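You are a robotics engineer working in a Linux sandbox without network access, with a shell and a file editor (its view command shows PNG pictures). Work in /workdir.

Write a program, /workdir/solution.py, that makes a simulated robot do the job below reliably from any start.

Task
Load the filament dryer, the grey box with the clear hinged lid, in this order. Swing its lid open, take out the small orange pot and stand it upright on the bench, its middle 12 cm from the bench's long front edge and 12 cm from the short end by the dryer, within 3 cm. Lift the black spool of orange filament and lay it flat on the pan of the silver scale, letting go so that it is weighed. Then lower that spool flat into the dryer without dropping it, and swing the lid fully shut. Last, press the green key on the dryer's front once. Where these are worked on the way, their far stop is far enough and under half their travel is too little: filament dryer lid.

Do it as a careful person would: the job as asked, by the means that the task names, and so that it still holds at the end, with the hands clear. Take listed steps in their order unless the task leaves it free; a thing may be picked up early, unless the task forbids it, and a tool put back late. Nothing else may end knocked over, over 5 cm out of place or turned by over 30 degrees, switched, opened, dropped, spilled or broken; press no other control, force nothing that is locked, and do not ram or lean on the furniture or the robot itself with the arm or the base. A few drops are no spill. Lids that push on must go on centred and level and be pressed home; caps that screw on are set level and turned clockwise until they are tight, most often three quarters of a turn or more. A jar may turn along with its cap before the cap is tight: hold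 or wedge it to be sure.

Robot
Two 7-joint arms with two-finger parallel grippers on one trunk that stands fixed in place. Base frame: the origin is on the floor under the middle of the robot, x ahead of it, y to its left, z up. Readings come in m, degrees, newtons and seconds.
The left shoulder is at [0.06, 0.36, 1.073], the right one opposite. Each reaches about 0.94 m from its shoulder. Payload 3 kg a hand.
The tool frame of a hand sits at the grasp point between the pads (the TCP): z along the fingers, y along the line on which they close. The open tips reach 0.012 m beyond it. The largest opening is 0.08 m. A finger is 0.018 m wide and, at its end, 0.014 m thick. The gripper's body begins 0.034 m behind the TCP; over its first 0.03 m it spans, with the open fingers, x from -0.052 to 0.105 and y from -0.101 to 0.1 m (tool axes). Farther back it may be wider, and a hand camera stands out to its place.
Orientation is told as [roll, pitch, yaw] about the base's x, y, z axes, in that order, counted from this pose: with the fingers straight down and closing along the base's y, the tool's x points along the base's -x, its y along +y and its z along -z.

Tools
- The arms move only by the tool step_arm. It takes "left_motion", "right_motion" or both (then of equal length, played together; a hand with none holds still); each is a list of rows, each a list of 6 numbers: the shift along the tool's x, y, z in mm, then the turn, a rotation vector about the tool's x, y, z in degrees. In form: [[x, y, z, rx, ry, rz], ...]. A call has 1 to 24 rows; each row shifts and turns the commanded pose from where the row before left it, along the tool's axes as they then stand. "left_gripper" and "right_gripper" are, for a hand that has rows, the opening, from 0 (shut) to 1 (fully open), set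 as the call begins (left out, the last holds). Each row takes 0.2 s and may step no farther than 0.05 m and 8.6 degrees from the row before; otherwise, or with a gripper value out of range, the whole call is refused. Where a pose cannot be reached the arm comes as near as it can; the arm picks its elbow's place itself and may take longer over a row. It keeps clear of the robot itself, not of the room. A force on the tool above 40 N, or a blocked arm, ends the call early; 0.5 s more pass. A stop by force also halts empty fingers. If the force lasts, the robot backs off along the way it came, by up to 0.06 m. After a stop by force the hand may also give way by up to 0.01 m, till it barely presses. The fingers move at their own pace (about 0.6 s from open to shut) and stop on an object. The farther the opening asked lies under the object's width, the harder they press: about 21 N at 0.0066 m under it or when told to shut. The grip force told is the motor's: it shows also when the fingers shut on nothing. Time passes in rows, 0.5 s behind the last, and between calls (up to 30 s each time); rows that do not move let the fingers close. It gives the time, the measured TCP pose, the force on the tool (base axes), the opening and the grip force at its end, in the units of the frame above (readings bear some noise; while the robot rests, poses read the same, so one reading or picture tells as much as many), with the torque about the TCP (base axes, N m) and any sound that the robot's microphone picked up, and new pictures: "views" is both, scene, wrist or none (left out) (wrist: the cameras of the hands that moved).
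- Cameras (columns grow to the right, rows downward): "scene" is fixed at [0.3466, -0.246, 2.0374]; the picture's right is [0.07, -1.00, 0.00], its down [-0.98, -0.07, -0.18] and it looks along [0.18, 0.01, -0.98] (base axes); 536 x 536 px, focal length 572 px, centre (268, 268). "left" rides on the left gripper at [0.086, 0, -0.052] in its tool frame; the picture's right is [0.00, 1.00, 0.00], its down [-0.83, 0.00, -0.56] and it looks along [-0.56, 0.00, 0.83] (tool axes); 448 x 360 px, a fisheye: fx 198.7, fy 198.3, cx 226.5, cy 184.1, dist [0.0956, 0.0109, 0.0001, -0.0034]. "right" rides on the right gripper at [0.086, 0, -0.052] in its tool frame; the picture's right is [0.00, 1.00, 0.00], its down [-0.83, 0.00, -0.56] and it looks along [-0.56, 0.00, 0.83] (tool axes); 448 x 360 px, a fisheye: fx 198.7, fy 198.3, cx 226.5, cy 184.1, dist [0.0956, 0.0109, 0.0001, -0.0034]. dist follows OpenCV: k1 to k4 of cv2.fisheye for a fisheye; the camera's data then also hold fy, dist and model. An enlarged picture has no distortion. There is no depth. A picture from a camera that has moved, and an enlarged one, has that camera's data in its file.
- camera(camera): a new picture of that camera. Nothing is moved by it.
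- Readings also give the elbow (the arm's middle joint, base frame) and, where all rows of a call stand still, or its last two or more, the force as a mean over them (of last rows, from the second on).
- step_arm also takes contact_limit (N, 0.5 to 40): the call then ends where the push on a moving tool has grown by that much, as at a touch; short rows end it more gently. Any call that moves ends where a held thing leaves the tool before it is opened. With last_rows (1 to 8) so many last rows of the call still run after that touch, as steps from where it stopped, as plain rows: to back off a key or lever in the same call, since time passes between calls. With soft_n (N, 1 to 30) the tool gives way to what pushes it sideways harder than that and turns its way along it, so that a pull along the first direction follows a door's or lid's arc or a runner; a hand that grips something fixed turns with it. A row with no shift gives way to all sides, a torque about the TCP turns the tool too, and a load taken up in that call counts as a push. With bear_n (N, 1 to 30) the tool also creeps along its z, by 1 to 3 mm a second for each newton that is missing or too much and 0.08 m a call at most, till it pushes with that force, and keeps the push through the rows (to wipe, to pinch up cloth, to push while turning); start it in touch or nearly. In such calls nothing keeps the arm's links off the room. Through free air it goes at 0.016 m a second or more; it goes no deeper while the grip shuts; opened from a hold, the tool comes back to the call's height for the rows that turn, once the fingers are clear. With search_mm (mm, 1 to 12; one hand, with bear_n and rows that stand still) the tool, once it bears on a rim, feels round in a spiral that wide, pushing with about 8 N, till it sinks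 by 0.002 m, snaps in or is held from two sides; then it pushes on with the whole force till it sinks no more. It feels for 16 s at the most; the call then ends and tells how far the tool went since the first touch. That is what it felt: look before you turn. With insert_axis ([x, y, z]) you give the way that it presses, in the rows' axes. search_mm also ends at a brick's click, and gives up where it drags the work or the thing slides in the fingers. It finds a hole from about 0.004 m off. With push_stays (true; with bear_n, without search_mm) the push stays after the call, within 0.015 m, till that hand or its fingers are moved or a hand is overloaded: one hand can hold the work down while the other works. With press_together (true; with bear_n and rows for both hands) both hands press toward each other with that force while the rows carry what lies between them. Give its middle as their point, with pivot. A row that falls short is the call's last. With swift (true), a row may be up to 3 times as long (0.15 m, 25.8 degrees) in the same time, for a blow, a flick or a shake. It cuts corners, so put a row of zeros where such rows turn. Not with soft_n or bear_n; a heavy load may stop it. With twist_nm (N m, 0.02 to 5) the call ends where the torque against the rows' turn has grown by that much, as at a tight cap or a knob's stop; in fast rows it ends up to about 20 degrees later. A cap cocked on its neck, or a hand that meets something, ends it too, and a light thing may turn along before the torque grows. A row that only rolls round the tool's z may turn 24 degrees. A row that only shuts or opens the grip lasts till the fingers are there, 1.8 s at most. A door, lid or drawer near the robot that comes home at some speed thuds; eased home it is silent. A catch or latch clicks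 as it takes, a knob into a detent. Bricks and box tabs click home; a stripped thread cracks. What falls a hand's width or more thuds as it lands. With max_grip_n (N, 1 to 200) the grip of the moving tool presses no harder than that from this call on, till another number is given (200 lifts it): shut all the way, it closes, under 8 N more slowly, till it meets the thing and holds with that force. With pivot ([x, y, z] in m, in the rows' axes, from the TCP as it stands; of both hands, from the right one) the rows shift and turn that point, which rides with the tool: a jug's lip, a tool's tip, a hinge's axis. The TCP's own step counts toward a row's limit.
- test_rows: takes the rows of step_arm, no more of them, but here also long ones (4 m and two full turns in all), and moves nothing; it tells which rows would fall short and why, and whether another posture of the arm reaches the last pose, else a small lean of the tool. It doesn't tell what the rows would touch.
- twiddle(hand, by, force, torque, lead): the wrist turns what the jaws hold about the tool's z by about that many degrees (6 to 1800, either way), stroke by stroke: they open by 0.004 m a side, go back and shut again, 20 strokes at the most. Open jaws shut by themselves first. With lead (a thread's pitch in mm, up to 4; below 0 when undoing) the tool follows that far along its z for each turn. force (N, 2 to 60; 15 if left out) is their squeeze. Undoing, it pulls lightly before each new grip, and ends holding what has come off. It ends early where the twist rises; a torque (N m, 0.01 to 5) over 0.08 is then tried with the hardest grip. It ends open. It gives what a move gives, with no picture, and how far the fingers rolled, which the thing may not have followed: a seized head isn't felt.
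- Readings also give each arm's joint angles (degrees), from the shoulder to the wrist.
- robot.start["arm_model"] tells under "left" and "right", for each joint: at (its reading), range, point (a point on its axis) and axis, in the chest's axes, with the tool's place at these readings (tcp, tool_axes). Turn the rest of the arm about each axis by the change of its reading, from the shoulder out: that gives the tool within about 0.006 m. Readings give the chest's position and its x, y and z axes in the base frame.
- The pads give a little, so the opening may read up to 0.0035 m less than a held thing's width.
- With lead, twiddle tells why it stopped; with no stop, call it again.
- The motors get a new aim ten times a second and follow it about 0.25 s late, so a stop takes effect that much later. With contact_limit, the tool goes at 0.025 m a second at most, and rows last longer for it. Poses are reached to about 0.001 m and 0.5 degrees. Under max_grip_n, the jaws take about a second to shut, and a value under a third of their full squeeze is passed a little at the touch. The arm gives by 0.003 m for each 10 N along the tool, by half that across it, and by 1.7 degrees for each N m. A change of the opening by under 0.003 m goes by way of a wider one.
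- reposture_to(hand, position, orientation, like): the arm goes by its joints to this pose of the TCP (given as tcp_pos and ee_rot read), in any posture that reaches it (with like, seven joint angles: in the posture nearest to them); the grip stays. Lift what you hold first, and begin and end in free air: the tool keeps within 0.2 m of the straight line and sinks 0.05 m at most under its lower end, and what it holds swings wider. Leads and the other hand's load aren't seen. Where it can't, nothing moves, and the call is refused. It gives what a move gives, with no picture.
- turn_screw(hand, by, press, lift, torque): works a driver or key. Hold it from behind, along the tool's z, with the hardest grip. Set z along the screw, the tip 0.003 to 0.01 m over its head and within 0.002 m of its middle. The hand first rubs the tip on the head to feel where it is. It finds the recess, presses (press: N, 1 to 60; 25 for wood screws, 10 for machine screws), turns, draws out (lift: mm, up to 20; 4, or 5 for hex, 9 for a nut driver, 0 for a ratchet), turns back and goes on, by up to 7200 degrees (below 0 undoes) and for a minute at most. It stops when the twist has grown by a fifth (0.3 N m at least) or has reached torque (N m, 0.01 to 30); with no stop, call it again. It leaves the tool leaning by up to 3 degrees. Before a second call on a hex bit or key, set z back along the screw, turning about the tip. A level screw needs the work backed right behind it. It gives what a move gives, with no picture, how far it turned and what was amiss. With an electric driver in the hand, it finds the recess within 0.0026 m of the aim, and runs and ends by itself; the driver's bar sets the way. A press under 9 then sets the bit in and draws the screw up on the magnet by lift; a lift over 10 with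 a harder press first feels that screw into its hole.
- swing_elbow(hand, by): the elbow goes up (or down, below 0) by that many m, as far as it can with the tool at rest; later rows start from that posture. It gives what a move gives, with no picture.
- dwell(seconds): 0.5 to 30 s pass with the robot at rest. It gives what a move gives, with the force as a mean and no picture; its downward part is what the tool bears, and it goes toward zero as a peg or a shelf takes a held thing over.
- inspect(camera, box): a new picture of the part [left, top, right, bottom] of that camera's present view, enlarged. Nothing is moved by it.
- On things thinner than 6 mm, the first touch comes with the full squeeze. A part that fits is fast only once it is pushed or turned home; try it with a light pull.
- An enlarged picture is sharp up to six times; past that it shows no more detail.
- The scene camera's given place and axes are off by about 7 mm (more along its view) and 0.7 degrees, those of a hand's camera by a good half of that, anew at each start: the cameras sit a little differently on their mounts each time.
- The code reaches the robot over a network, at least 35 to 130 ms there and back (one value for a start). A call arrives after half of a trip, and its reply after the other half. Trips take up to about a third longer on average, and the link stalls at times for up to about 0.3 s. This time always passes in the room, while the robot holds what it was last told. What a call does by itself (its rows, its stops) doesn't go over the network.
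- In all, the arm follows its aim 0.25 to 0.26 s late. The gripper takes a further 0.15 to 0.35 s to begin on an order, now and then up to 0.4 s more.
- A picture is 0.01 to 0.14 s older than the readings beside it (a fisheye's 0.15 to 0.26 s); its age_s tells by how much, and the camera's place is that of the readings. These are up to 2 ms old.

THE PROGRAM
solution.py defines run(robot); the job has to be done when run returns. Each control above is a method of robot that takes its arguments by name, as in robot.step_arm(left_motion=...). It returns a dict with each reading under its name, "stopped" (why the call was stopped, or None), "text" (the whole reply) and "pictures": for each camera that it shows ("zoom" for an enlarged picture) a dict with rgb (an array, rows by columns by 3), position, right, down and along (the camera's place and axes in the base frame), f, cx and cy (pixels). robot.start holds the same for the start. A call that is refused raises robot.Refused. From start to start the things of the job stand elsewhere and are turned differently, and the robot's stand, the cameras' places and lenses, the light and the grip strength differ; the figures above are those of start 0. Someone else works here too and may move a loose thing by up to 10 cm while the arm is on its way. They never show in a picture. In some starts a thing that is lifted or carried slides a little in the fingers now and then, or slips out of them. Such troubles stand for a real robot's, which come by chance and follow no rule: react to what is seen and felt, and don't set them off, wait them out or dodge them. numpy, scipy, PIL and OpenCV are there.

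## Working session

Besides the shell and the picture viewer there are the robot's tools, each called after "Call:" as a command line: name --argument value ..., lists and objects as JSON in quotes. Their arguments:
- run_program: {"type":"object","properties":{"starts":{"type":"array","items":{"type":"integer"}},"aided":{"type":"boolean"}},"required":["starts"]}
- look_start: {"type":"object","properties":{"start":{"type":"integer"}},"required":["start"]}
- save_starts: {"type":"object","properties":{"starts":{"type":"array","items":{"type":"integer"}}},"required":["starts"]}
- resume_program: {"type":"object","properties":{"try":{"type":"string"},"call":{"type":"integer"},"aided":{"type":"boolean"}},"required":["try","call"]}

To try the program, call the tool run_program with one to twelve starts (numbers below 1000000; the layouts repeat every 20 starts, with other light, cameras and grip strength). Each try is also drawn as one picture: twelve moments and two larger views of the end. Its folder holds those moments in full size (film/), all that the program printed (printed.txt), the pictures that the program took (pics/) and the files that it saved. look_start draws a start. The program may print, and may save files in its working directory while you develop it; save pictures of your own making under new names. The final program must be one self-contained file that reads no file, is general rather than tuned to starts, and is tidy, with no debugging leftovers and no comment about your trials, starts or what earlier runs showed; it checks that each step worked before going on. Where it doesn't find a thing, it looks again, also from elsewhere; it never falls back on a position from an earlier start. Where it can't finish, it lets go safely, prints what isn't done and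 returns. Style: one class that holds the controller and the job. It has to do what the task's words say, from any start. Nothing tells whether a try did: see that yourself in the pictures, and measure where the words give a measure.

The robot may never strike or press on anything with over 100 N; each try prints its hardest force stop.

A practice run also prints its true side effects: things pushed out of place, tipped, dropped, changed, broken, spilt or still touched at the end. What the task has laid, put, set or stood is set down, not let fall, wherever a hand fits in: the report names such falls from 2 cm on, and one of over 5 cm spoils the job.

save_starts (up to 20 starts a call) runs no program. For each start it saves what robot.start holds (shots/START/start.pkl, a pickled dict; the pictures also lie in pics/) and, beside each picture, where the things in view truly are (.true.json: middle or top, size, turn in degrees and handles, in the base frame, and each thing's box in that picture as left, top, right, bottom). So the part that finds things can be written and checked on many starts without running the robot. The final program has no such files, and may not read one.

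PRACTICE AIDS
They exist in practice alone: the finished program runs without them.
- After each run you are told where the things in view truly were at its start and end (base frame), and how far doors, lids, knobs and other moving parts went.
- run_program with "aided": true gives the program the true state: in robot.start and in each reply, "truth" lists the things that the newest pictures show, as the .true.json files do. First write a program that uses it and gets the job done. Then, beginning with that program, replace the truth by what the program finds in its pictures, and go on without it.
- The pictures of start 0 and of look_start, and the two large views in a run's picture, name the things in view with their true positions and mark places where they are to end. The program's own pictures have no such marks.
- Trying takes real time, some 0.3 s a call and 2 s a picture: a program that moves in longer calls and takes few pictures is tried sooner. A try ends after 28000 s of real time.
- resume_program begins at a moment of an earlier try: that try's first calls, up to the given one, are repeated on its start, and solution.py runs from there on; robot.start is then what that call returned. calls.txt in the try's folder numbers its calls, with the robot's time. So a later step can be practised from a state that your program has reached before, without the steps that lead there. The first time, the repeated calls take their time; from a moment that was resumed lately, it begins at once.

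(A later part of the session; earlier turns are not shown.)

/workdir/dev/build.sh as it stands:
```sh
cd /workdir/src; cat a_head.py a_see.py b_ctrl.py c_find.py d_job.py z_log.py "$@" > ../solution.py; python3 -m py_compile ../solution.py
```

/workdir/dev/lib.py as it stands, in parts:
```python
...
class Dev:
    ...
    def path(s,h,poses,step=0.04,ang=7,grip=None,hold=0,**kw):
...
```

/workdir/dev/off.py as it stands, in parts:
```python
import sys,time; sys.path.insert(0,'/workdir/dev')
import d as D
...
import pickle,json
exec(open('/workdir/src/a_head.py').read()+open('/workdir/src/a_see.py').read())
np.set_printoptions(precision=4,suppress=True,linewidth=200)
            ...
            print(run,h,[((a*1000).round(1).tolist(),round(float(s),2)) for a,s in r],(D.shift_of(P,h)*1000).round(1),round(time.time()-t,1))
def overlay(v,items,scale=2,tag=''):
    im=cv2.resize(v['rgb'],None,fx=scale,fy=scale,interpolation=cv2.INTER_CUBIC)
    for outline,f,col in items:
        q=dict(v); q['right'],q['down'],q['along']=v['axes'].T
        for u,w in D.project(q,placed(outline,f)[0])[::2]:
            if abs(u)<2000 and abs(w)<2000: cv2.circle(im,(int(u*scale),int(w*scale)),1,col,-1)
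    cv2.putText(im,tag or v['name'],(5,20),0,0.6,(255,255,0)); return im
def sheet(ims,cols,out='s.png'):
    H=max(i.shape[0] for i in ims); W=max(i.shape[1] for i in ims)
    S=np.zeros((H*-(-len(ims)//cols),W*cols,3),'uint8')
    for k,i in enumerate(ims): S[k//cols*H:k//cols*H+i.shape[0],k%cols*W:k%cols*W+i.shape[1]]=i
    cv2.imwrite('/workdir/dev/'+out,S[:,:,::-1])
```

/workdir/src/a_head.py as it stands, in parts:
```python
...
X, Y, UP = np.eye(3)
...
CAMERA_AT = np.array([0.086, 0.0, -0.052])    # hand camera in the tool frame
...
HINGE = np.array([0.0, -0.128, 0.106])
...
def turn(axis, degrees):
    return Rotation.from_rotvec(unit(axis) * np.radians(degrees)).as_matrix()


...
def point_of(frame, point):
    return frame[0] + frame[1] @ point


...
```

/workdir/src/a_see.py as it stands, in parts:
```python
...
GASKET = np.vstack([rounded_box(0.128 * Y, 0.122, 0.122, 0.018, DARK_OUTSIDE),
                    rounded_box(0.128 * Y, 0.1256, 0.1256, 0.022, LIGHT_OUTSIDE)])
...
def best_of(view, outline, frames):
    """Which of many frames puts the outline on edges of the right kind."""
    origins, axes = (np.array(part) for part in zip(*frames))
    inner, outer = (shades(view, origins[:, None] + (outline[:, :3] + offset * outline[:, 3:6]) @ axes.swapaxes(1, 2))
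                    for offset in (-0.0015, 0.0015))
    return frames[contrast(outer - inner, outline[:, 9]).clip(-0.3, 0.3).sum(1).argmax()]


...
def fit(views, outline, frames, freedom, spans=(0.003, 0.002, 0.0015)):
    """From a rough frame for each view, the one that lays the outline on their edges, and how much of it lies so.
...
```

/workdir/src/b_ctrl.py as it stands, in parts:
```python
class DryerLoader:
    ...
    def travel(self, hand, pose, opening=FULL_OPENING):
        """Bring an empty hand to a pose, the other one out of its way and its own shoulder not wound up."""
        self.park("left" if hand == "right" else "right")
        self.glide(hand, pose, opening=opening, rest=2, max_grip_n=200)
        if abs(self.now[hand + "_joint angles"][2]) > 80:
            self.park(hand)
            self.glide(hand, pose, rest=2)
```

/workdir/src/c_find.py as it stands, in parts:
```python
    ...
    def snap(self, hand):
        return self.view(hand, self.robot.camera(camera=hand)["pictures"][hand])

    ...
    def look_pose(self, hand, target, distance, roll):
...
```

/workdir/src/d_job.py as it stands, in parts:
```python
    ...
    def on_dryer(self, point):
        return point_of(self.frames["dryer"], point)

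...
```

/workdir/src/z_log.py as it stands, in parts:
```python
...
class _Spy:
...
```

Call:
run_program --starts '[0]' --aided true

```text
start 0: the program ran to its end; ended at 511 s after 201 calls; force stops 0; side effects: none; picture: runs/032_start0/film.png
truly, at the start (base frame, m): filament dryer lid middle [0.866, -0.47, 0.879], turned to -0.0 degrees (shut 0.0, open 100.0); printed desiccant pot middle [0.842, -0.445, 0.824], turned -135.0 degrees; bench front strip top [0.969, 0.516, 0.76], turned -135.0 degrees; part-used orange filament spool middle [0.543, 0.109, 0.792], turned 171.0 degrees; kitchen scale pan top [0.783, -0.076, 0.778], turned -135.0 degrees; filament dryer well top [0.87, -0.474, 0.794], turned -135.0 degrees; filament dryer key middle [0.716, -0.422, 0.823], slid to -0.0 (shut 0.0, open 0.003)
truly, at the end (base frame, m): filament dryer lid middle [0.964, -0.567, 1.0], turned to 86.4 degrees (shut 0.0, open 100.0); printed desiccant pot middle [0.842, -0.445, 0.824], turned -135.0 degrees; bench front strip top [0.969, 0.516, 0.76], turned -135.0 degrees; part-used orange filament spool middle [0.543, 0.109, 0.792], turned 171.0 degrees; kitchen scale pan top [0.783, -0.076, 0.778], turned -135.0 degrees; filament dryer well top [0.87, -0.474, 0.794], turned -135.0 degrees; filament dryer key middle [0.716, -0.422, 0.823], slid to -0.0 (shut 0.0, open 0.003); cleaning cloth middle [0.552, -0.247, 0.763], its own corners [[0.545, -0.14, 0.761], [0.54, -0.144, 0.763], [0.543, -0.146, 0.764], [0.548, -0.147, 0.766]], 27% lying open; marker pen cap middle [0.667, -0.365, 0.769], turned 51.0 degrees
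truly, parts that move: filament dryer lid turns from 0 (shut) to 100 (open) degrees: -0 at the start, -0 to 86.4 on the way, 86.4 at the end; filament dryer key slides from 0 (shut) to 3 (open) mm: -0 at the start, -0 to -0 on the way, -0 at the end; kitchen scale tare button slides from 0 (shut) to 2 (open) mm: -0 at the start, -0 to -0 on the way, -0 at the end
Trouble: the lid was not found.
Trouble: the pot was not found.
Trouble: the pot was not found.
Trouble: the pot was not found.
Trouble: the pot was not found.
Trouble: the pot was not found.
Trouble: the pot was not found.
Not done: stand the pot on the bench; weigh the spool; put the spool in the dryer; shut the lid; keep the pot in its place; press the key
```

```bash
cd /workdir; cat runs/032_start0/log.txt | sed 's/ T=\[[^]]*\]//' | cut -c1-200 | head -110
```

```text
1 look_round>survey>travel>park>glide step_arm r t=5.4 p=[0.4801, -0.4005, 1.1524] F=[-0.6, -1.2, 0.0] w=0.0799/0.1 q=[25, -28, -26, 132, -12, 74, -109] 
2 look_round>survey>travel>glide step_arm l t=10.3 p=[0.5599, 0.2193, 1.1534] F=[-0.2, -0.5, 0.4] w=0.0799/0.1 q=[34, -14, -17, 124, -5, 60, -66] 
3 look_round>survey>snap camera
4 look_round>survey>travel>park>glide step_arm l t=13.2 p=[0.4812, 0.4002, 1.1527] F=[-0.1, 0.2, 0.4] w=0.0799/0.0 q=[30, -29, -30, 131, -14, 75, -107] 
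5 look_round>survey>travel>glide step_arm r t=17.7 p=[0.4594, -0.2205, 1.223] F=[-0.7, 0.3, -0.1] w=0.0799/0.0 q=[17, -25, 2, 122, 1, 83, -11] 
6 look_round>survey>snap camera
7 look_round>survey>travel>glide step_arm r t=23.4 p=[0.6596, -0.2407, 1.1529] F=[-0.7, 0.2, -0.3] w=0.0799/0.0 q=[30, -5, -18, 123, -3, 32, -148] 
8 look_round>survey>snap camera
9 lid_is_open>find_dryer>find>travel>glide step_arm r t=34.6 p=[0.7609, -0.3833, 1.0745] F=[0.2, 0.3, 0.0] w=0.0799/0.0 q=[30, 22, -32, 99, -13, 46, -45] 
10 lid_is_open>find_dryer>find>travel>glide step_arm r t=35.3 p=[0.7608, -0.3833, 1.0746] F=[-0.4, 0.2, 0.6] w=0.0799/0.0 q=[30, 22, -32, 99, -13, 46, -45] 
11 lid_is_open>find_dryer>find>zoom inspect
    # dryer [0.8688, -0.472, 0.7605] yaw 44.84 err [-1.2, 2.0, 0.5] tilt None share 0.87
12 lid_is_open>find_dryer>find>travel>glide step_arm r t=41.3 p=[0.7444, -0.4111, 1.0631] F=[0.7, 0.3, 0.5] w=0.0799/0.1 q=[12, 13, -16, 114, -17, 24, -136] 
13 lid_is_open>find_dryer>find>zoom inspect
    # dryer [0.8673, -0.4737, 0.7583] yaw 44.84 err [-2.7, 0.3, -1.7] tilt None share 0.95
    # dryer* [0.8696, -0.4737, 0.7596] yaw 44.84 err [-0.4, 0.3, -0.4] tilt None share 0.96
    # lid 88.20504433963728 true -0.0 share 0.11
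14 get_clear step_arm r t=45.4 p=[0.7253, -0.4028, 1.0966] F=[-0.3, -0.5, -1.0] w=0.0799/0.2 q=[13, 8, -16, 116, -19, 27, -135] 
15 lid_is_open>find_dryer>find>travel>glide step_arm r t=49.5 p=[0.7661, -0.3861, 1.0658] F=[0.4, 0.4, -0.4] w=0.0799/0.1 q=[26, 22, -28, 98, -15, 46, -44] 
16 lid_is_open>find_dryer>find>zoom inspect
    # dryer [0.869, -0.472, 0.7641] yaw 45.13 err [-1.0, 2.0, 4.1] tilt None share 0.92
17 lid_is_open>find_dryer>find>travel>glide step_arm r t=55.5 p=[0.7446, -0.4115, 1.0682] F=[0.4, -0.8, -0.5] w=0.0799/0.1 q=[8, 13, -13, 113, -18, 25, -136] 
18 lid_is_open>find_dryer>find>zoom inspect
    # dryer [0.8674, -0.4736, 0.7586] yaw 44.85 err [-2.6, 0.4, -1.4] tilt None share 0.96
    # dryer* [0.8697, -0.4736, 0.7598] yaw 44.87 err [-0.3, 0.4, -0.2] tilt None share 0.96
    # lid 0.5706691393344061 true -0.0 share 0.28
19 open_lid>travel>glide step_arm r t=62.9 p=[0.755, -0.3595, 0.9125] F=[0.9, -0.6, 1.2] w=0.0598/0.0 q=[20, 31, -19, 108, -66, 26, -162] 
20 open_lid>settle step_arm r t=63.9 p=[0.7558, -0.3589, 0.9134] F=[0.2, -0.2, -0.2] w=0.0598/0.0 q=[20, 31, -19, 108, -65, 26, -163] 
21 open_lid step_arm r t=66.2 p=[0.7682, -0.3716, 0.8728] F=[-0.3, 0.0, -0.1] w=0.0598/0.0 q=[18, 38, -20, 104, -67, 23, -160] 
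22 open_lid>follow_lid>feel_along step_arm r t=74.0 p=[0.8215, -0.4242, 0.9886] F=[0.7, 0.3, -1.8] w=0.0603/0.0 q=[15, 34, -21, 96, -64, 27, -170] 
23 open_lid>follow_lid>feel_along step_arm r t=75.3 p=[0.8319, -0.4342, 1.0012] F=[0.1, 1.8, -0.8] w=0.0603/0.0 q=[15, 34, -22, 94, -66, 27, -170] 
24 open_lid>follow_lid>set_fingers step_arm r t=77.3 p=[0.8316, -0.4342, 1.0015] F=[-1.7, 0.8, -0.9] w=0.0127/0.9 q=[15, 34, -22, 94, -66, 27, -170] 
25 open_lid>follow_lid>feel_along step_arm r t=79.2 p=[0.8249, -0.4281, 1.0071] F=[-0.8, -0.7, -1.1] w=0.0126/0.4 q=[30, 38, -35, 97, -99, 37, -132] 
26 open_lid>follow_lid>set_fingers step_arm r t=81.0 p=[0.8247, -0.4278, 1.0069] F=[-1.0, 0.2, -0.2] w=0.02/0.2 q=[30, 38, -35, 97, -99, 37, -132] 
27 open_lid>follow_lid>feel_along step_arm r t=82.3 p=[0.8213, -0.425, 1.0088] F=[-1.2, 1.0, -0.7] w=0.0202/0.7 q=[35, 41, -38, 98, -107, 46, -122] 
28 open_lid>follow_lid>set_fingers step_arm r t=84.0 p=[0.8212, -0.4249, 1.0092] F=[-1.1, 1.0, -0.5] w=0.0505/0.5 q=[35, 41, -38, 98, -107, 47, -121] 
29 open_lid>follow_lid>feel_along step_arm r t=93.6 p=[0.7666, -0.546, 1.0332] F=[-0.4, 0.6, -1.5] w=0.0498/0.1 q=[22, 28, -35, 108, -122, 38, -28] 
30 open_lid>follow_lid>feel_along step_arm r t=99.4 p=[0.8555, -0.6372, 1.0472] F=[-0.4, 0.2, 0.1] w=0.0498/0.0 q=[8, 46, -33, 79, -120, 29, -30] 
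31 open_lid>back_off step_arm r t=101.2 p=[0.8069, -0.5879, 1.0501] F=[0.7, 0.9, -0.4] w=0.0498/0.1 q=[16, 35, -35, 97, -124, 37, -26] 
32 lid_is_open>find_dryer>find>travel>glide step_arm r t=106.5 p=[0.7672, -0.3853, 1.0666] F=[-0.3, 0.6, 1.2] w=0.0801/0.0 q=[14, 21, -14, 98, -22, 47, -39] 
33 lid_is_open>find_dryer>find>travel>glide step_arm r t=107.7 p=[0.7671, -0.3846, 1.0667] F=[1.3, -0.5, 0.4] w=0.0801/0.1 q=[14, 21, -14, 98, -22, 47, -39] 
34 lid_is_open>find_dryer>find>zoom inspect
    # dryer [0.8697, -0.4711, 0.7593] yaw 44.98 err [-0.3, 2.9, -0.7] tilt None share 0.66
35 lid_is_open>find_dryer>find>travel>glide step_arm r t=113.7 p=[0.7459, -0.4098, 1.0638] F=[0.3, -0.1, -0.3] w=0.0801/0.1 q=[-3, 13, -1, 113, -24, 25, -131] 
36 lid_is_open>find_dryer>find>zoom inspect
    # dryer [0.8668, -0.4735, 0.7581] yaw 44.84 err [-3.2, 0.5, -1.9] tilt None share 0.83
    # dryer* [0.8693, -0.4736, 0.7595] yaw 44.90 err [-0.7, 0.4, -0.5] tilt None share 0.82
    # lid 0.6165459318127838 true 83.9 share 0.39
37 open_lid>travel>glide step_arm r t=121.0 p=[0.7561, -0.3581, 0.9139] F=[-0.5, 0.5, 0.8] w=0.0599/0.2 q=[10, 30, -7, 107, -71, 30, -160] 
38 open_lid>settle step_arm r t=121.9 p=[0.7552, -0.3589, 0.9128] F=[0.5, 0.9, -0.4] w=0.0599/0.0 q=[10, 30, -8, 108, -72, 31, -160] 
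39 open_lid step_arm r t=124.2 p=[0.768, -0.3724, 0.871] F=[0.5, 0.1, 0.3] w=0.0599/0.0 q=[9, 36, -9, 103, -75, 28, -156] 
40 open_lid>settle step_arm r t=125.2 p=[0.7678, -0.3715, 0.8725] F=[0.7, -0.8, 0.3] w=0.0599/0.1 q=[9, 36, -9, 104, -75, 28, -157] 
41 open_lid>follow_lid>feel_along step_arm r t=133.1 p=[0.82, -0.4246, 0.9887] F=[-0.5, 0.2, -0.3] w=0.0599/0.1 q=[5, 32, -9, 96, -72, 31, -168] 
42 open_lid>follow_lid>feel_along step_arm r t=134.5 p=[0.8311, -0.436, 1.0014] F=[0.4, 0.0, -0.3] w=0.0599/0.1 q=[5, 33, -10, 93, -73, 31, -168] 
43 open_lid>follow_lid>set_fingers step_arm r t=136.7 p=[0.8311, -0.4358, 1.0014] F=[-0.3, 0.0, 0.4] w=0.0133/0.0 q=[5, 33, -10, 93, -73, 31, -168] 
44 open_lid>follow_lid>feel_along step_arm r t=138.6 p=[0.823, -0.429, 1.0074] F=[-1.4, -0.8, -1.0] w=0.0133/0.1 q=[18, 34, -19, 98, -107, 44, -133] 
45 open_lid>follow_lid>set_fingers step_arm r t=140.2 p=[0.823, -0.4285, 1.0071] F=[-0.2, 0.1, -0.1] w=0.0204/0.1 q=[18, 34, -19, 98, -107, 44, -133] 
46 open_lid>follow_lid>feel_along step_arm r t=141.5 p=[0.8213, -0.4251, 1.009] F=[0.3, -0.5, 0.7] w=0.0204/0.0 q=[22, 36, -21, 99, -114, 54, -124] 
47 open_lid>follow_lid>set_fingers step_arm r t=143.3 p=[0.8214, -0.4263, 1.0089] F=[0.1, 0.2, 0.0] w=0.0503/0.1 q=[22, 36, -21, 99, -114, 54, -124] 
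48 open_lid>follow_lid>feel_along step_arm r t=152.8 p=[0.7659, -0.5471, 1.0336] F=[-0.3, -0.1, 0.0] w=0.0503/0.1 q=[8, 24, -19, 109, -126, 43, -31] 
49 open_lid>follow_lid>feel_along step_arm r t=158.6 p=[0.857, -0.6378, 1.0469] F=[0.2, 0.4, 0.5] w=0.0503/0.0 q=[-2, 43, -19, 80, -126, 35, -33] 
50 open_lid>back_off step_arm r t=160.4 p=[0.8083, -0.5888, 1.0494] F=[0.2, 0.2, -0.1] w=0.0503/0.1 q=[5, 32, -20, 98, -129, 42, -30] 
51 lid_is_open>find_dryer>find>travel>glide step_arm r t=165.7 p=[0.7661, -0.3857, 1.0662] F=[-0.6, 0.5, -0.1] w=0.08/0.0 q=[3, 20, -2, 98, -28, 48, -36] 
52 lid_is_open>find_dryer>find>travel>glide step_arm r t=166.9 p=[0.7661, -0.3857, 1.0662] F=[1.0, -0.4, 0.4] w=0.08/0.2 q=[3, 20, -2, 98, -28, 48, -36] 
53 lid_is_open>find_dryer>find>zoom inspect
    # dryer [0.8695, -0.4708, 0.7593] yaw 45.00 err [-0.5, 3.2, -0.7] tilt None share 0.67
54 lid_is_open>find_dryer>find>travel>glide step_arm r t=172.6 p=[0.7445, -0.4112, 1.0637] F=[0.3, -0.2, 0.7] w=0.08/0.1 q=[-13, 13, 10, 113, -28, 26, -129] 
55 lid_is_open>find_dryer>find>zoom inspect
    # dryer [0.8667, -0.4733, 0.7582] yaw 44.85 err [-3.3, 0.7, -1.8] tilt None share 0.84
    # dryer* [0.8692, -0.4733, 0.7596] yaw 44.91 err [-0.8, 0.7, -0.4] tilt None share 0.82
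    # lid 0.5551484909334722 true 84.2 share 0.40
56 open_lid>travel>glide step_arm r t=179.7 p=[0.7547, -0.3591, 0.9148] F=[-0.5, 0.4, 1.2] w=0.06/0.0 q=[-1, 30, 5, 107, -77, 34, -159] 
57 open_lid>settle step_arm r t=180.6 p=[0.7546, -0.3593, 0.9122] F=[-0.2, 0.6, 0.1] w=0.06/0.1 q=[-1, 30, 5, 107, -78, 35, -158] 
58 open_lid>settle step_arm r t=181.6 p=[0.7554, -0.3593, 0.9134] F=[0.0, 0.1, -0.2] w=0.06/0.1 q=[-1, 30, 5, 107, -78, 35, -158] 
59 open_lid>settle step_arm r t=182.5 p=[0.7556, -0.3582, 0.9121] F=[-0.4, 0.2, -0.4] w=0.06/0.1 q=[-1, 30, 5, 107, -78, 35, -157] 
60 open_lid step_arm r t=184.9 p=[0.7679, -0.3704, 0.8718] F=[-0.2, 0.1, -0.2] w=0.06/0.0 q=[-1, 36, 3, 103, -81, 33, -154] 
61 open_lid>settle step_arm r t=185.8 p=[0.7678, -0.3714, 0.8718] F=[-0.1, -0.2, 0.3] w=0.06/0.1 q=[-1, 36, 3, 103, -81, 33, -155] 
62 open_lid>follow_lid>feel_along step_arm r t=193.6 p=[0.8214, -0.4242, 0.9857] F=[-0.8, -0.9, 0.0] w=0.06/0.1 q=[-4, 32, 3, 95, -77, 35, -167] 
63 open_lid>follow_lid>feel_along step_arm r t=194.9 p=[0.8321, -0.435, 0.9995] F=[0.0, 0.9, 0.3] w=0.06/0.1 q=[-4, 33, 2, 93, -79, 35, -166] 
64 open_lid>follow_lid>set_fingers step_arm r t=197.1 p=[0.8321, -0.4349, 0.9995] F=[-0.1, -0.8, -0.6] w=0.0128/0.0 q=[-4, 33, 2, 93, -79, 35, -166] 
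65 open_lid>follow_lid>feel_along step_arm r t=199.0 p=[0.8247, -0.4279, 1.0057] F=[0.9, 0.3, 0.9] w=0.0128/0.1 q=[7, 33, -6, 98, -110, 49, -135] 
66 open_lid>follow_lid>set_fingers step_arm r t=200.7 p=[0.8248, -0.4277, 1.0056] F=[0.2, 0.1, 0.1] w=0.0199/0.0 q=[7, 33, -6, 98, -110, 48, -135] 
67 open_lid>follow_lid>feel_along step_arm r t=202.2 p=[0.8224, -0.4257, 1.0073] F=[0.2, 0.0, -0.1] w=0.0199/0.0 q=[11, 35, -8, 100, -119, 59, -126] 
68 open_lid>follow_lid>set_fingers step_arm r t=204.0 p=[0.8224, -0.4257, 1.0074] F=[0.8, 0.5, -1.0] w=0.0496/0.1 q=[11, 35, -8, 99, -118, 60, -127] 
69 open_lid>follow_lid>feel_along step_arm r t=213.6 p=[0.7666, -0.5467, 1.0311] F=[-0.4, 0.6, -0.1] w=0.0496/0.1 q=[-3, 24, -7, 109, -127, 46, -34] 
70 open_lid>follow_lid>feel_along step_arm r t=219.4 p=[0.8579, -0.6372, 1.0458] F=[-0.3, 0.3, 0.4] w=0.0496/0.0 q=[-9, 41, -9, 81, -129, 38, -36] 
71 open_lid>back_off step_arm r t=221.1 p=[0.8076, -0.5883, 1.0477] F=[0.5, 0.3, -1.3] w=0.0496/0.2 q=[-4, 30, -9, 98, -130, 45, -33] 
72 lid_is_open>find_dryer>find>travel>glide step_arm r t=226.4 p=[0.767, -0.3848, 1.0645] F=[-0.6, -0.9, 0.4] w=0.0798/0.1 q=[-5, 21, 8, 97, -32, 50, -34] 
73 lid_is_open>find_dryer>find>travel>glide step_arm r t=227.6 p=[0.7672, -0.3849, 1.0645] F=[0.4, -0.6, 0.4] w=0.0798/0.1 q=[-5, 21, 8, 97, -32, 50, -34] 
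74 lid_is_open>find_dryer>find>zoom inspect
    # dryer [0.8775, -0.4783, 0.7623] yaw 45.25 err [7.5, -4.3, 2.3] tilt None share 0.67
75 lid_is_open>find_dryer>find>travel>glide step_arm r t=233.5 p=[0.7523, -0.4167, 1.0647] F=[-0.1, 0.3, 0.7] w=0.0798/0.1 q=[-22, 15, 18, 111, -33, 26, -125] 
76 lid_is_open>find_dryer>find>zoom inspect
    # dryer [0.8667, -0.4731, 0.7578] yaw 44.88 err [-3.3, 0.9, -2.2] tilt None share 0.94
    # dryer* [0.8726, -0.4804, 0.7605] yaw 44.78 err [2.6, -6.4, 0.5] tilt None share 0.60
    # lid 2.3654007213656993 true 84.2 share 0.24
77 open_lid>travel>glide step_arm r t=240.9 p=[0.7594, -0.366, 0.913] F=[-0.1, -0.8, 0.5] w=0.0599/0.0 q=[-10, 31, 15, 106, -82, 38, -158] 
78 open_lid>settle step_arm r t=241.9 p=[0.7583, -0.3661, 0.9139] F=[-0.5, -0.2, -0.3] w=0.0599/0.0 q=[-10, 31, 15, 106, -82, 38, -158] 
79 open_lid step_arm r t=244.2 p=[0.7713, -0.3783, 0.8722] F=[0.2, 0.1, -0.6] w=0.0599/0.1 q=[-10, 37, 13, 102, -85, 37, -156] 
80 open_lid>follow_lid>feel_along step_arm r t=252.0 p=[0.8248, -0.4318, 0.9891] F=[0.8, -0.5, 0.9] w=0.0599/0.1 q=[-13, 34, 14, 94, -82, 39, -167] 
81 open_lid>follow_lid>feel_along step_arm r t=253.3 p=[0.8343, -0.4425, 1.001] F=[-0.6, -0.7, 1.1] w=0.0599/0.0 q=[-13, 34, 13, 92, -84, 39, -166] 
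82 open_lid>follow_lid>set_fingers step_arm r t=255.3 p=[0.8343, -0.4424, 1.0019] F=[0.2, 0.0, 0.1] w=0.0134/0.1 q=[-13, 34, 13, 92, -84, 39, -166] 
83 open_lid>follow_lid>feel_along step_arm r t=257.2 p=[0.8277, -0.4348, 1.0074] F=[-0.9, -0.3, 0.7] w=0.0134/0.0 q=[-3, 33, 6, 98, -114, 52, -137] 
84 open_lid>follow_lid>set_fingers step_arm r t=259.0 p=[0.8278, -0.4347, 1.0073] F=[0.1, -0.2, 0.6] w=0.0202/0.1 q=[-3, 33, 6, 98, -114, 52, -137] 
85 open_lid>follow_lid>feel_along step_arm r t=260.3 p=[0.8251, -0.4326, 1.0096] F=[0.1, 0.3, -0.5] w=0.0202/0.0 q=[1, 35, 3, 99, -122, 63, -129] 
86 open_lid>follow_lid>set_fingers step_arm r t=262.2 p=[0.8252, -0.4323, 1.0094] F=[-0.7, -0.9, -0.8] w=0.0504/0.0 q=[1, 35, 3, 99, -122, 63, -129] 
87 open_lid>follow_lid>feel_along step_arm r t=271.8 p=[0.7689, -0.5546, 1.0338] F=[0.0, -0.6, 0.0] w=0.0504/0.0 q=[-15, 24, 6, 109, -129, 49, -37] 
88 open_lid>follow_lid>feel_along step_arm r t=277.6 p=[0.8596, -0.6451, 1.0475] F=[0.2, 0.3, 0.6] w=0.0504/0.0 q=[-20, 42, 6, 80, -133, 42, -41] 
89 open_lid>back_off step_arm r t=279.4 p=[0.8107, -0.5947, 1.0502] F=[-0.2, 0.1, 0.6] w=0.0504/0.1 q=[-17, 31, 5, 98, -134, 48, -37] 
90 lid_is_open>find_dryer>find>travel>glide step_arm r t=284.7 p=[0.7694, -0.3918, 1.0665] F=[-0.3, -0.8, -0.8] w=0.0801/0.1 q=[-19, 22, 24, 96, -39, 52, -30] 
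```

```bash
cd /workdir; cat runs/032_start0/log.txt | sed 's/ T=\[[^]]*\]//' | cut -c1-200 | sed -n '110,175p'; ls runs/032_start0/pics | grep png | head -40 | tr '\n' ' '
```

```text
90 lid_is_open>find_dryer>find>travel>glide step_arm r t=284.7 p=[0.7694, -0.3918, 1.0665] F=[-0.3, -0.8, -0.8] w=0.0801/0.1 q=[-19, 22, 24, 96, -39, 52, -30] 
91 lid_is_open>find_dryer>find>travel>glide step_arm r t=285.9 p=[0.7693, -0.3919, 1.0663] F=[-0.9, 0.8, 0.3] w=0.0801/0.0 q=[-19, 22, 24, 96, -39, 52, -30] 
92 lid_is_open>find_dryer>find>zoom inspect
    # dryer [0.8682, -0.4711, 0.7489] yaw 44.93 err [-1.8, 2.9, -11.1] tilt None share 0.75
93 lid_is_open>find_dryer>find>travel>glide step_arm r t=291.6 p=[0.7445, -0.4108, 1.0524] F=[0.2, 0.6, -0.1] w=0.0801/0.1 q=[-36, 17, 34, 112, -41, 28, -120] 
94 lid_is_open>find_dryer>find>zoom inspect
    # dryer [0.8667, -0.4736, 0.7581] yaw 44.81 err [-3.3, 0.4, -1.9] tilt None share 0.83
    # dryer* [0.8675, -0.4695, 0.7486] yaw 44.89 err [-2.5, 4.5, -11.4] tilt None share 0.74
    # lid 88.1164137324928 true 86.4 share 0.24
95 find>travel>glide step_arm r t=297.5 p=[0.3547, -0.0265, 1.0555] F=[-0.3, 0.5, 0.7] w=0.0801/0.0 q=[0, -25, 48, 139, 12, 59, -164] 
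96 find>zoom inspect
    # bench corner [0.1964, -0.0683, 0.7486] yaw -45.16 share 0.79
97 pot_stands>stands_at>find>travel>glide step_arm r t=302.3 p=[0.7696, -0.4312, 1.0043] F=[-0.4, -0.6, -0.4] w=0.0801/0.1 q=[-38, 26, 34, 107, -55, 27, -111] 
98 pot_stands>stands_at>find>zoom inspect
    # pot [0.8414, -0.4452, 0.7826] yaw 0.00 err [-0.6, -0.2, -11.4] tilt 0 share 0.64
99 pot_stands>stands_at>find>travel>glide step_arm r t=305.8 p=[0.7776, -0.3977, 1.0422] F=[0.1, 0.4, -0.1] w=0.0801/0.0 q=[-22, 24, 26, 99, -50, 46, -52] 
100 pot_stands>stands_at>find>zoom inspect
    # pot [0.8428, -0.4427, 0.7826] yaw 0.00 err [0.8, 2.3, -11.4] tilt 0 share 0.52
101 pot_stands>stands_at>find>survey>travel>park>glide step_arm r t=308.4 p=[0.4825, -0.4005, 1.1552] F=[0.2, 1.2, 0.4] w=0.0801/0.1 q=[-30, -26, 21, 131, 9, 74, -128] 
102 pot_stands>stands_at>find>survey>travel>glide step_arm l t=311.3 p=[0.5592, 0.2195, 1.1529] F=[0.2, 0.5, 0.9] w=0.0799/0.1 q=[33, -14, -16, 124, -5, 59, -66] 
103 pot_stands>stands_at>find>survey>snap camera
104 pot_stands>stands_at>find>survey>travel>park>glide step_arm l t=314.1 p=[0.4802, 0.4003, 1.1534] F=[-0.1, 0.2, -0.7] w=0.0799/0.1 q=[30, -29, -30, 132, -14, 75, -107] 
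105 pot_stands>stands_at>find>survey>travel>glide step_arm r t=318.7 p=[0.4606, -0.2212, 1.2247] F=[0.2, 0.5, 0.9] w=0.0801/0.0 q=[-41, -38, 44, 120, 25, 90, -34] 
106 pot_stands>stands_at>find>survey>snap camera
107 pot_stands>stands_at>find>survey>travel>glide step_arm r t=324.3 p=[0.6608, -0.2413, 1.1553] F=[0.0, -0.2, -0.3] w=0.0801/0.0 q=[-24, -6, 34, 122, 7, 33, -155] 
108 pot_stands>stands_at>find>survey>snap camera
109 pot_stands>stands_at>find>travel>glide step_arm r t=327.6 p=[0.7568, -0.4124, 0.9882] F=[0.0, -0.1, -0.6] w=0.0801/0.1 q=[-23, 23, 19, 111, -45, 22, -116] 
110 pot_stands>stands_at>find>zoom inspect
    # pot [0.8414, -0.4468, 0.7826] yaw 0.00 err [-0.6, -1.8, -11.4] tilt 0 share 0.55
111 pot_stands>stands_at>find>travel>glide step_arm r t=331.0 p=[0.765, -0.3764, 1.0253] F=[-0.3, -0.6, 0.2] w=0.0801/0.0 q=[-7, 22, 10, 103, -43, 42, -55] 
112 pot_stands>stands_at>find>zoom inspect
    # pot [0.846, -0.4443, 0.7826] yaw 0.00 err [4.0, 0.7, -11.4] tilt 0 share 0.64
113 get_clear step_arm r t=333.2 p=[0.7501, -0.3617, 1.0598] F=[-0.4, -0.1, -0.7] w=0.0801/0.1 q=[-7, 17, 12, 104, -40, 45, -56] 
114 pot_stands>stands_at>find>travel>glide step_arm r t=336.6 p=[0.7564, -0.4106, 0.9885] F=[0.1, 0.1, 0.4] w=0.0801/0.1 q=[-21, 22, 17, 111, -44, 21, -116] 
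115 pot_stands>stands_at>find>zoom inspect
    # pot [0.8434, -0.4458, 0.7826] yaw 0.00 err [1.4, -0.8, -11.4] tilt 0 share 0.57
116 pot_stands>stands_at>find>travel>glide step_arm r t=340.0 p=[0.7637, -0.3767, 1.0252] F=[0.3, -1.0, -0.9] w=0.0801/0.1 q=[-5, 21, 8, 103, -42, 41, -55] 
117 pot_stands>stands_at>find>zoom inspect
    # pot [0.8461, -0.4443, 0.7826] yaw 0.00 err [4.1, 0.7, -11.4] tilt 0 share 0.62
118 pot_stands>stands_at>find>survey>travel>park>glide step_arm r t=342.6 p=[0.4789, -0.3996, 1.1544] F=[-0.3, -0.1, 1.0] w=0.0801/0.1 q=[-12, -25, 6, 132, 2, 73, -122] 
119 pot_stands>stands_at>find>survey>travel>glide step_arm l t=345.6 p=[0.5605, 0.2198, 1.1527] F=[0.4, -0.5, 0.1] w=0.0799/0.0 q=[34, -14, -16, 124, -5, 59, -67] 
120 pot_stands>stands_at>find>survey>snap camera
121 pot_stands>stands_at>find>survey>travel>park>glide step_arm l t=348.4 p=[0.4799, 0.3998, 1.1533] F=[0.0, 0.5, 0.0] w=0.0799/0.0 q=[30, -29, -30, 131, -14, 75, -107] 
122 pot_stands>stands_at>find>survey>travel>glide step_arm r t=352.9 p=[0.4603, -0.2194, 1.2232] F=[0.0, -0.2, -0.7] w=0.0801/0.1 q=[-20, -29, 31, 121, 14, 85, -23] 
123 pot_stands>stands_at>find>survey>snap camera
124 pot_stands>stands_at>find>survey>travel>glide step_arm r t=358.6 p=[0.6598, -0.2402, 1.154] F=[-0.4, -0.7, 0.3] w=0.0801/0.1 q=[-5, -5, 16, 123, 2, 32, -151] 
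125 pot_stands>stands_at>find>survey>snap camera
126 pot_stands>stands_at>find>travel>glide step_arm r t=361.8 p=[0.7562, -0.415, 0.988] F=[1.3, -0.2, 0.3] w=0.0801/0.1 q=[-6, 21, 1, 113, -33, 18, -123] 
127 pot_stands>stands_at>find>zoom inspect
    # pot [0.8428, -0.4462, 0.7826] yaw 0.00 err [0.8, -1.2, -11.4] tilt 0 share 0.55
128 pot_stands>stands_at>find>travel>glide step_arm r t=365.3 p=[0.7644, -0.38, 1.0257] F=[-0.3, -0.7, 0.0] w=0.0801/0.1 q=[11, 22, -11, 104, -33, 38, -60] 
129 pot_stands>stands_at>find>zoom inspect
    # pot [0.8463, -0.4437, 0.7826] yaw 0.00 err [4.3, 1.3, -11.4] tilt 0 share 0.58
130 get_clear step_arm r t=367.5 p=[0.7502, -0.3638, 1.0609] F=[-0.3, -0.3, -0.5] w=0.0801/0.1 q=[12, 17, -10, 105, -33, 42, -60] 
131 pot_stands>stands_at>find>travel>glide step_arm r t=370.8 p=[0.7562, -0.414, 0.9872] F=[-0.4, 0.3, 0.0] w=0.0801/0.0 q=[-5, 21, 0, 113, -32, 18, -124] 
132 pot_stands>stands_at>find>zoom inspect
    # pot [0.8399, -0.4449, 0.7826] yaw 0.00 err [-2.1, 0.1, -11.4] tilt 0 share 0.52
133 pot_stands>stands_at>find>travel>glide step_arm r t=374.3 p=[0.7651, -0.3797, 1.0247] F=[0.7, -0.6, 0.0] w=0.0801/0.1 q=[12, 22, -12, 104, -32, 38, -60] 
134 pot_stands>stands_at>find>zoom inspect
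    # pot [0.8464, -0.4442, 0.7826] yaw 0.00 err [4.4, 0.8, -11.4] tilt 0 share 0.56
135 pot_stands>stands_at>find>survey>travel>park>glide step_arm r t=376.9 p=[0.4803, -0.4008, 1.1525] F=[0.9, -0.2, 0.1] w=0.0801/0.1 q=[8, -25, -12, 132, -5, 73, -116] 
136 pot_stands>stands_at>find>survey>travel>glide step_arm l t=379.8 p=[0.5601, 0.2194, 1.1532] F=[0.8, 0.1, 0.2] w=0.0799/0.0 q=[33, -14, -16, 124, -5, 60, -66] 
137 pot_stands>stands_at>find>survey>snap camera
138 pot_stands>stands_at>find>survey>travel>park>glide step_arm l t=382.7 p=[0.4797, 0.4001, 1.1533] F=[-0.3, -0.7, 0.4] w=0.0799/0.2 q=[30, -29, -30, 132, -15, 74, -107] 
139 pot_stands>stands_at>find>survey>travel>glide step_arm r t=387.2 p=[0.4599, -0.2208, 1.2234] F=[-0.5, 0.3, -0.2] w=0.0801/0.0 q=[1, -26, 15, 121, 6, 83, -16] 
140 pot_stands>stands_at>find>survey>snap camera
000_left.png 000_right.png 000_scene.png 004_left.png 008_right.png 011_right.png 015_zoom.png 018_zoom.png 022_zoom.png 025_zoom.png 047_zoom.png 050_zoom.png 072_zoom.png 074_zoom.png 097_zoom.png 100_zoom.png 118_zoom.png 121_zoom.png 123_zoom.png 125_zoom.png 127_zoom.png 131_left.png 134_right.png 136_right.png 139_zoom.png 141_zoom.png 144_zoom.png 146_zoom.png 150_left.png 153_right.png 155_right.png 157_zoom.png 160_zoom.png 163_zoom.png 165_zoom.png 168_left.png 172_right.png 174_right.png 176_zoom.png 178_zoom.png 
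```

```bash
cd /workdir; cat > dev/e40.py <<'EOF'


def run(robot):
    import pickle
    s=DryerLoader(_Spy(robot)); s.bench_z=0.76; h='right'; s.parked={'left'}
    s.frames['dryer']=np.array([0.8698,-0.4736,0.76]),turn(UP,45); s.camera_at[h]=CAMERA_AT+[-0.0003,-0.0014,0.0019]
    V=[]
    for tgt,d,roll in (([0,0.03,0.09],0.31,70),([0,0.0,0.16],0.33,70),([0,0.0,0.16],0.33,100),([0,0.0,0.16],0.33,155),([0,0.03,0.09],0.31,155)):
        s.travel(h,s.look_pose(h,s.on_dryer(np.array(tgt)),d,roll)); V.append(s.snap(h))
    pickle.dump(V,open('V.pkl','wb'))
EOF
bash dev/build.sh ../dev/e40.py
```

```text
(no output)
```

Call:
resume_program --try "032_start0" --call 31 --aided true

```text
start 0: the program ran to its end; ended at 118 s after 11 calls; force stops 0; side effects: none; picture: runs/033_start0/film.png
truly, at the start (base frame, m): filament dryer lid middle [0.866, -0.47, 0.879], turned to -0.0 degrees (shut 0.0, open 100.0); printed desiccant pot middle [0.842, -0.445, 0.824], turned -135.0 degrees; bench front strip top [0.969, 0.516, 0.76], turned -135.0 degrees; part-used orange filament spool middle [0.543, 0.109, 0.792], turned 171.0 degrees; kitchen scale pan top [0.783, -0.076, 0.778], turned -135.0 degrees; filament dryer well top [0.87, -0.474, 0.794], turned -135.0 degrees; filament dryer key middle [0.716, -0.422, 0.823], slid to -0.0 (shut 0.0, open 0.003)
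truly, at the end (base frame, m): filament dryer lid middle [0.96, -0.563, 1.0], turned to 83.9 degrees (shut 0.0, open 100.0); printed desiccant pot middle [0.842, -0.445, 0.824], turned -135.0 degrees; bench front strip top [0.969, 0.516, 0.76], turned -135.0 degrees; part-used orange filament spool middle [0.543, 0.109, 0.792], turned 171.0 degrees; kitchen scale pan top [0.783, -0.076, 0.778], turned -135.0 degrees; filament dryer well top [0.87, -0.474, 0.794], turned -135.0 degrees; filament dryer key middle [0.716, -0.422, 0.823], slid to -0.0 (shut 0.0, open 0.003); filament dryer middle [0.856, -0.459, 0.812], turned -135.0 degrees; marker pen cap middle [0.667, -0.365, 0.769], turned 51.0 degrees; marker pen middle [0.702, -0.322, 0.769], turned 51.0 degrees; printed bracket middle [0.81, -0.258, 0.78], turned -84.0 degrees; printed bracket middle [0.873, -0.208, 0.78], turned -101.0 degrees; cleaning cloth middle [0.552, -0.247, 0.763], its own corners [[0.545, -0.14, 0.761], [0.54, -0.144, 0.763], [0.543, -0.146, 0.764], [0.548, -0.147, 0.766]], 27% lying open; filament dryer plug middle [1.116, -0.493, 0.93], turned -135.0 degrees; filament dryer cord middle [1.042, -0.515, 0.791]; parts bin middle [1.075, -0.325, 0.822], turned -135.0 degrees
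truly, parts that move: filament dryer lid turns from 0 (shut) to 100 (open) degrees: -0 at the start, -0 to 83.9 on the way, 83.9 at the end; filament dryer key slides from 0 (shut) to 3 (open) mm: -0 at the start, -0 to -0 on the way, -0 at the end; kitchen scale tare button slides from 0 (shut) to 2 (open) mm: -0 at the start, -0 to -0 on the way, -0 at the end
```

```bash
cd /workdir/dev; cat > o9.py <<'EOF'
import sys,time; sys.path.insert(0,'/workdir/dev')
import d as D, pickle
exec(open('/workdir/src/a_head.py').read()+open('/workdir/src/a_see.py').read())
src=open('/workdir/dev/off.py').read(); exec(src[src.index('def overlay'):])
V=pickle.load(open('/workdir/runs/033_start0/V.pkl','rb')); dr=np.array([0.8698,-0.4736,0.76]),turn(UP,45)
G=GASKET[GASKET[:,1]>0.04]; ims=[]
for i,v in enumerate(V):
    out=[]
    for A in (np.arange(0,30,.5),np.arange(30,115,.5)):
        f=best_of(v,G,[(point_of(dr,HINGE),dr[1]@turn(X,a)) for a in A]); f,s=fit([v],G,[f],[0,0,0,1]); out.append((round(float(np.degrees(np.arctan2(f[1][2,1],f[1][2,2]))),1),round(float(s),2)))
    print(i,out); ims.append(overlay(v,[(G,f,(255,0,255))],1.3,str(i)))
sheet(ims,3)
EOF
python3 o9.py
```

```text
0 [(0.9, 0.35), (83.4, 0.36)]
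1 [(12.6, 0.24), (83.4, 0.53)]
2 [(16.3, 0.21), (83.2, 0.69)]
3 [(28.2, 0.27), (83.9, 0.27)]
4 [(25.9, 0.25), (42.0, 0.2)]
```

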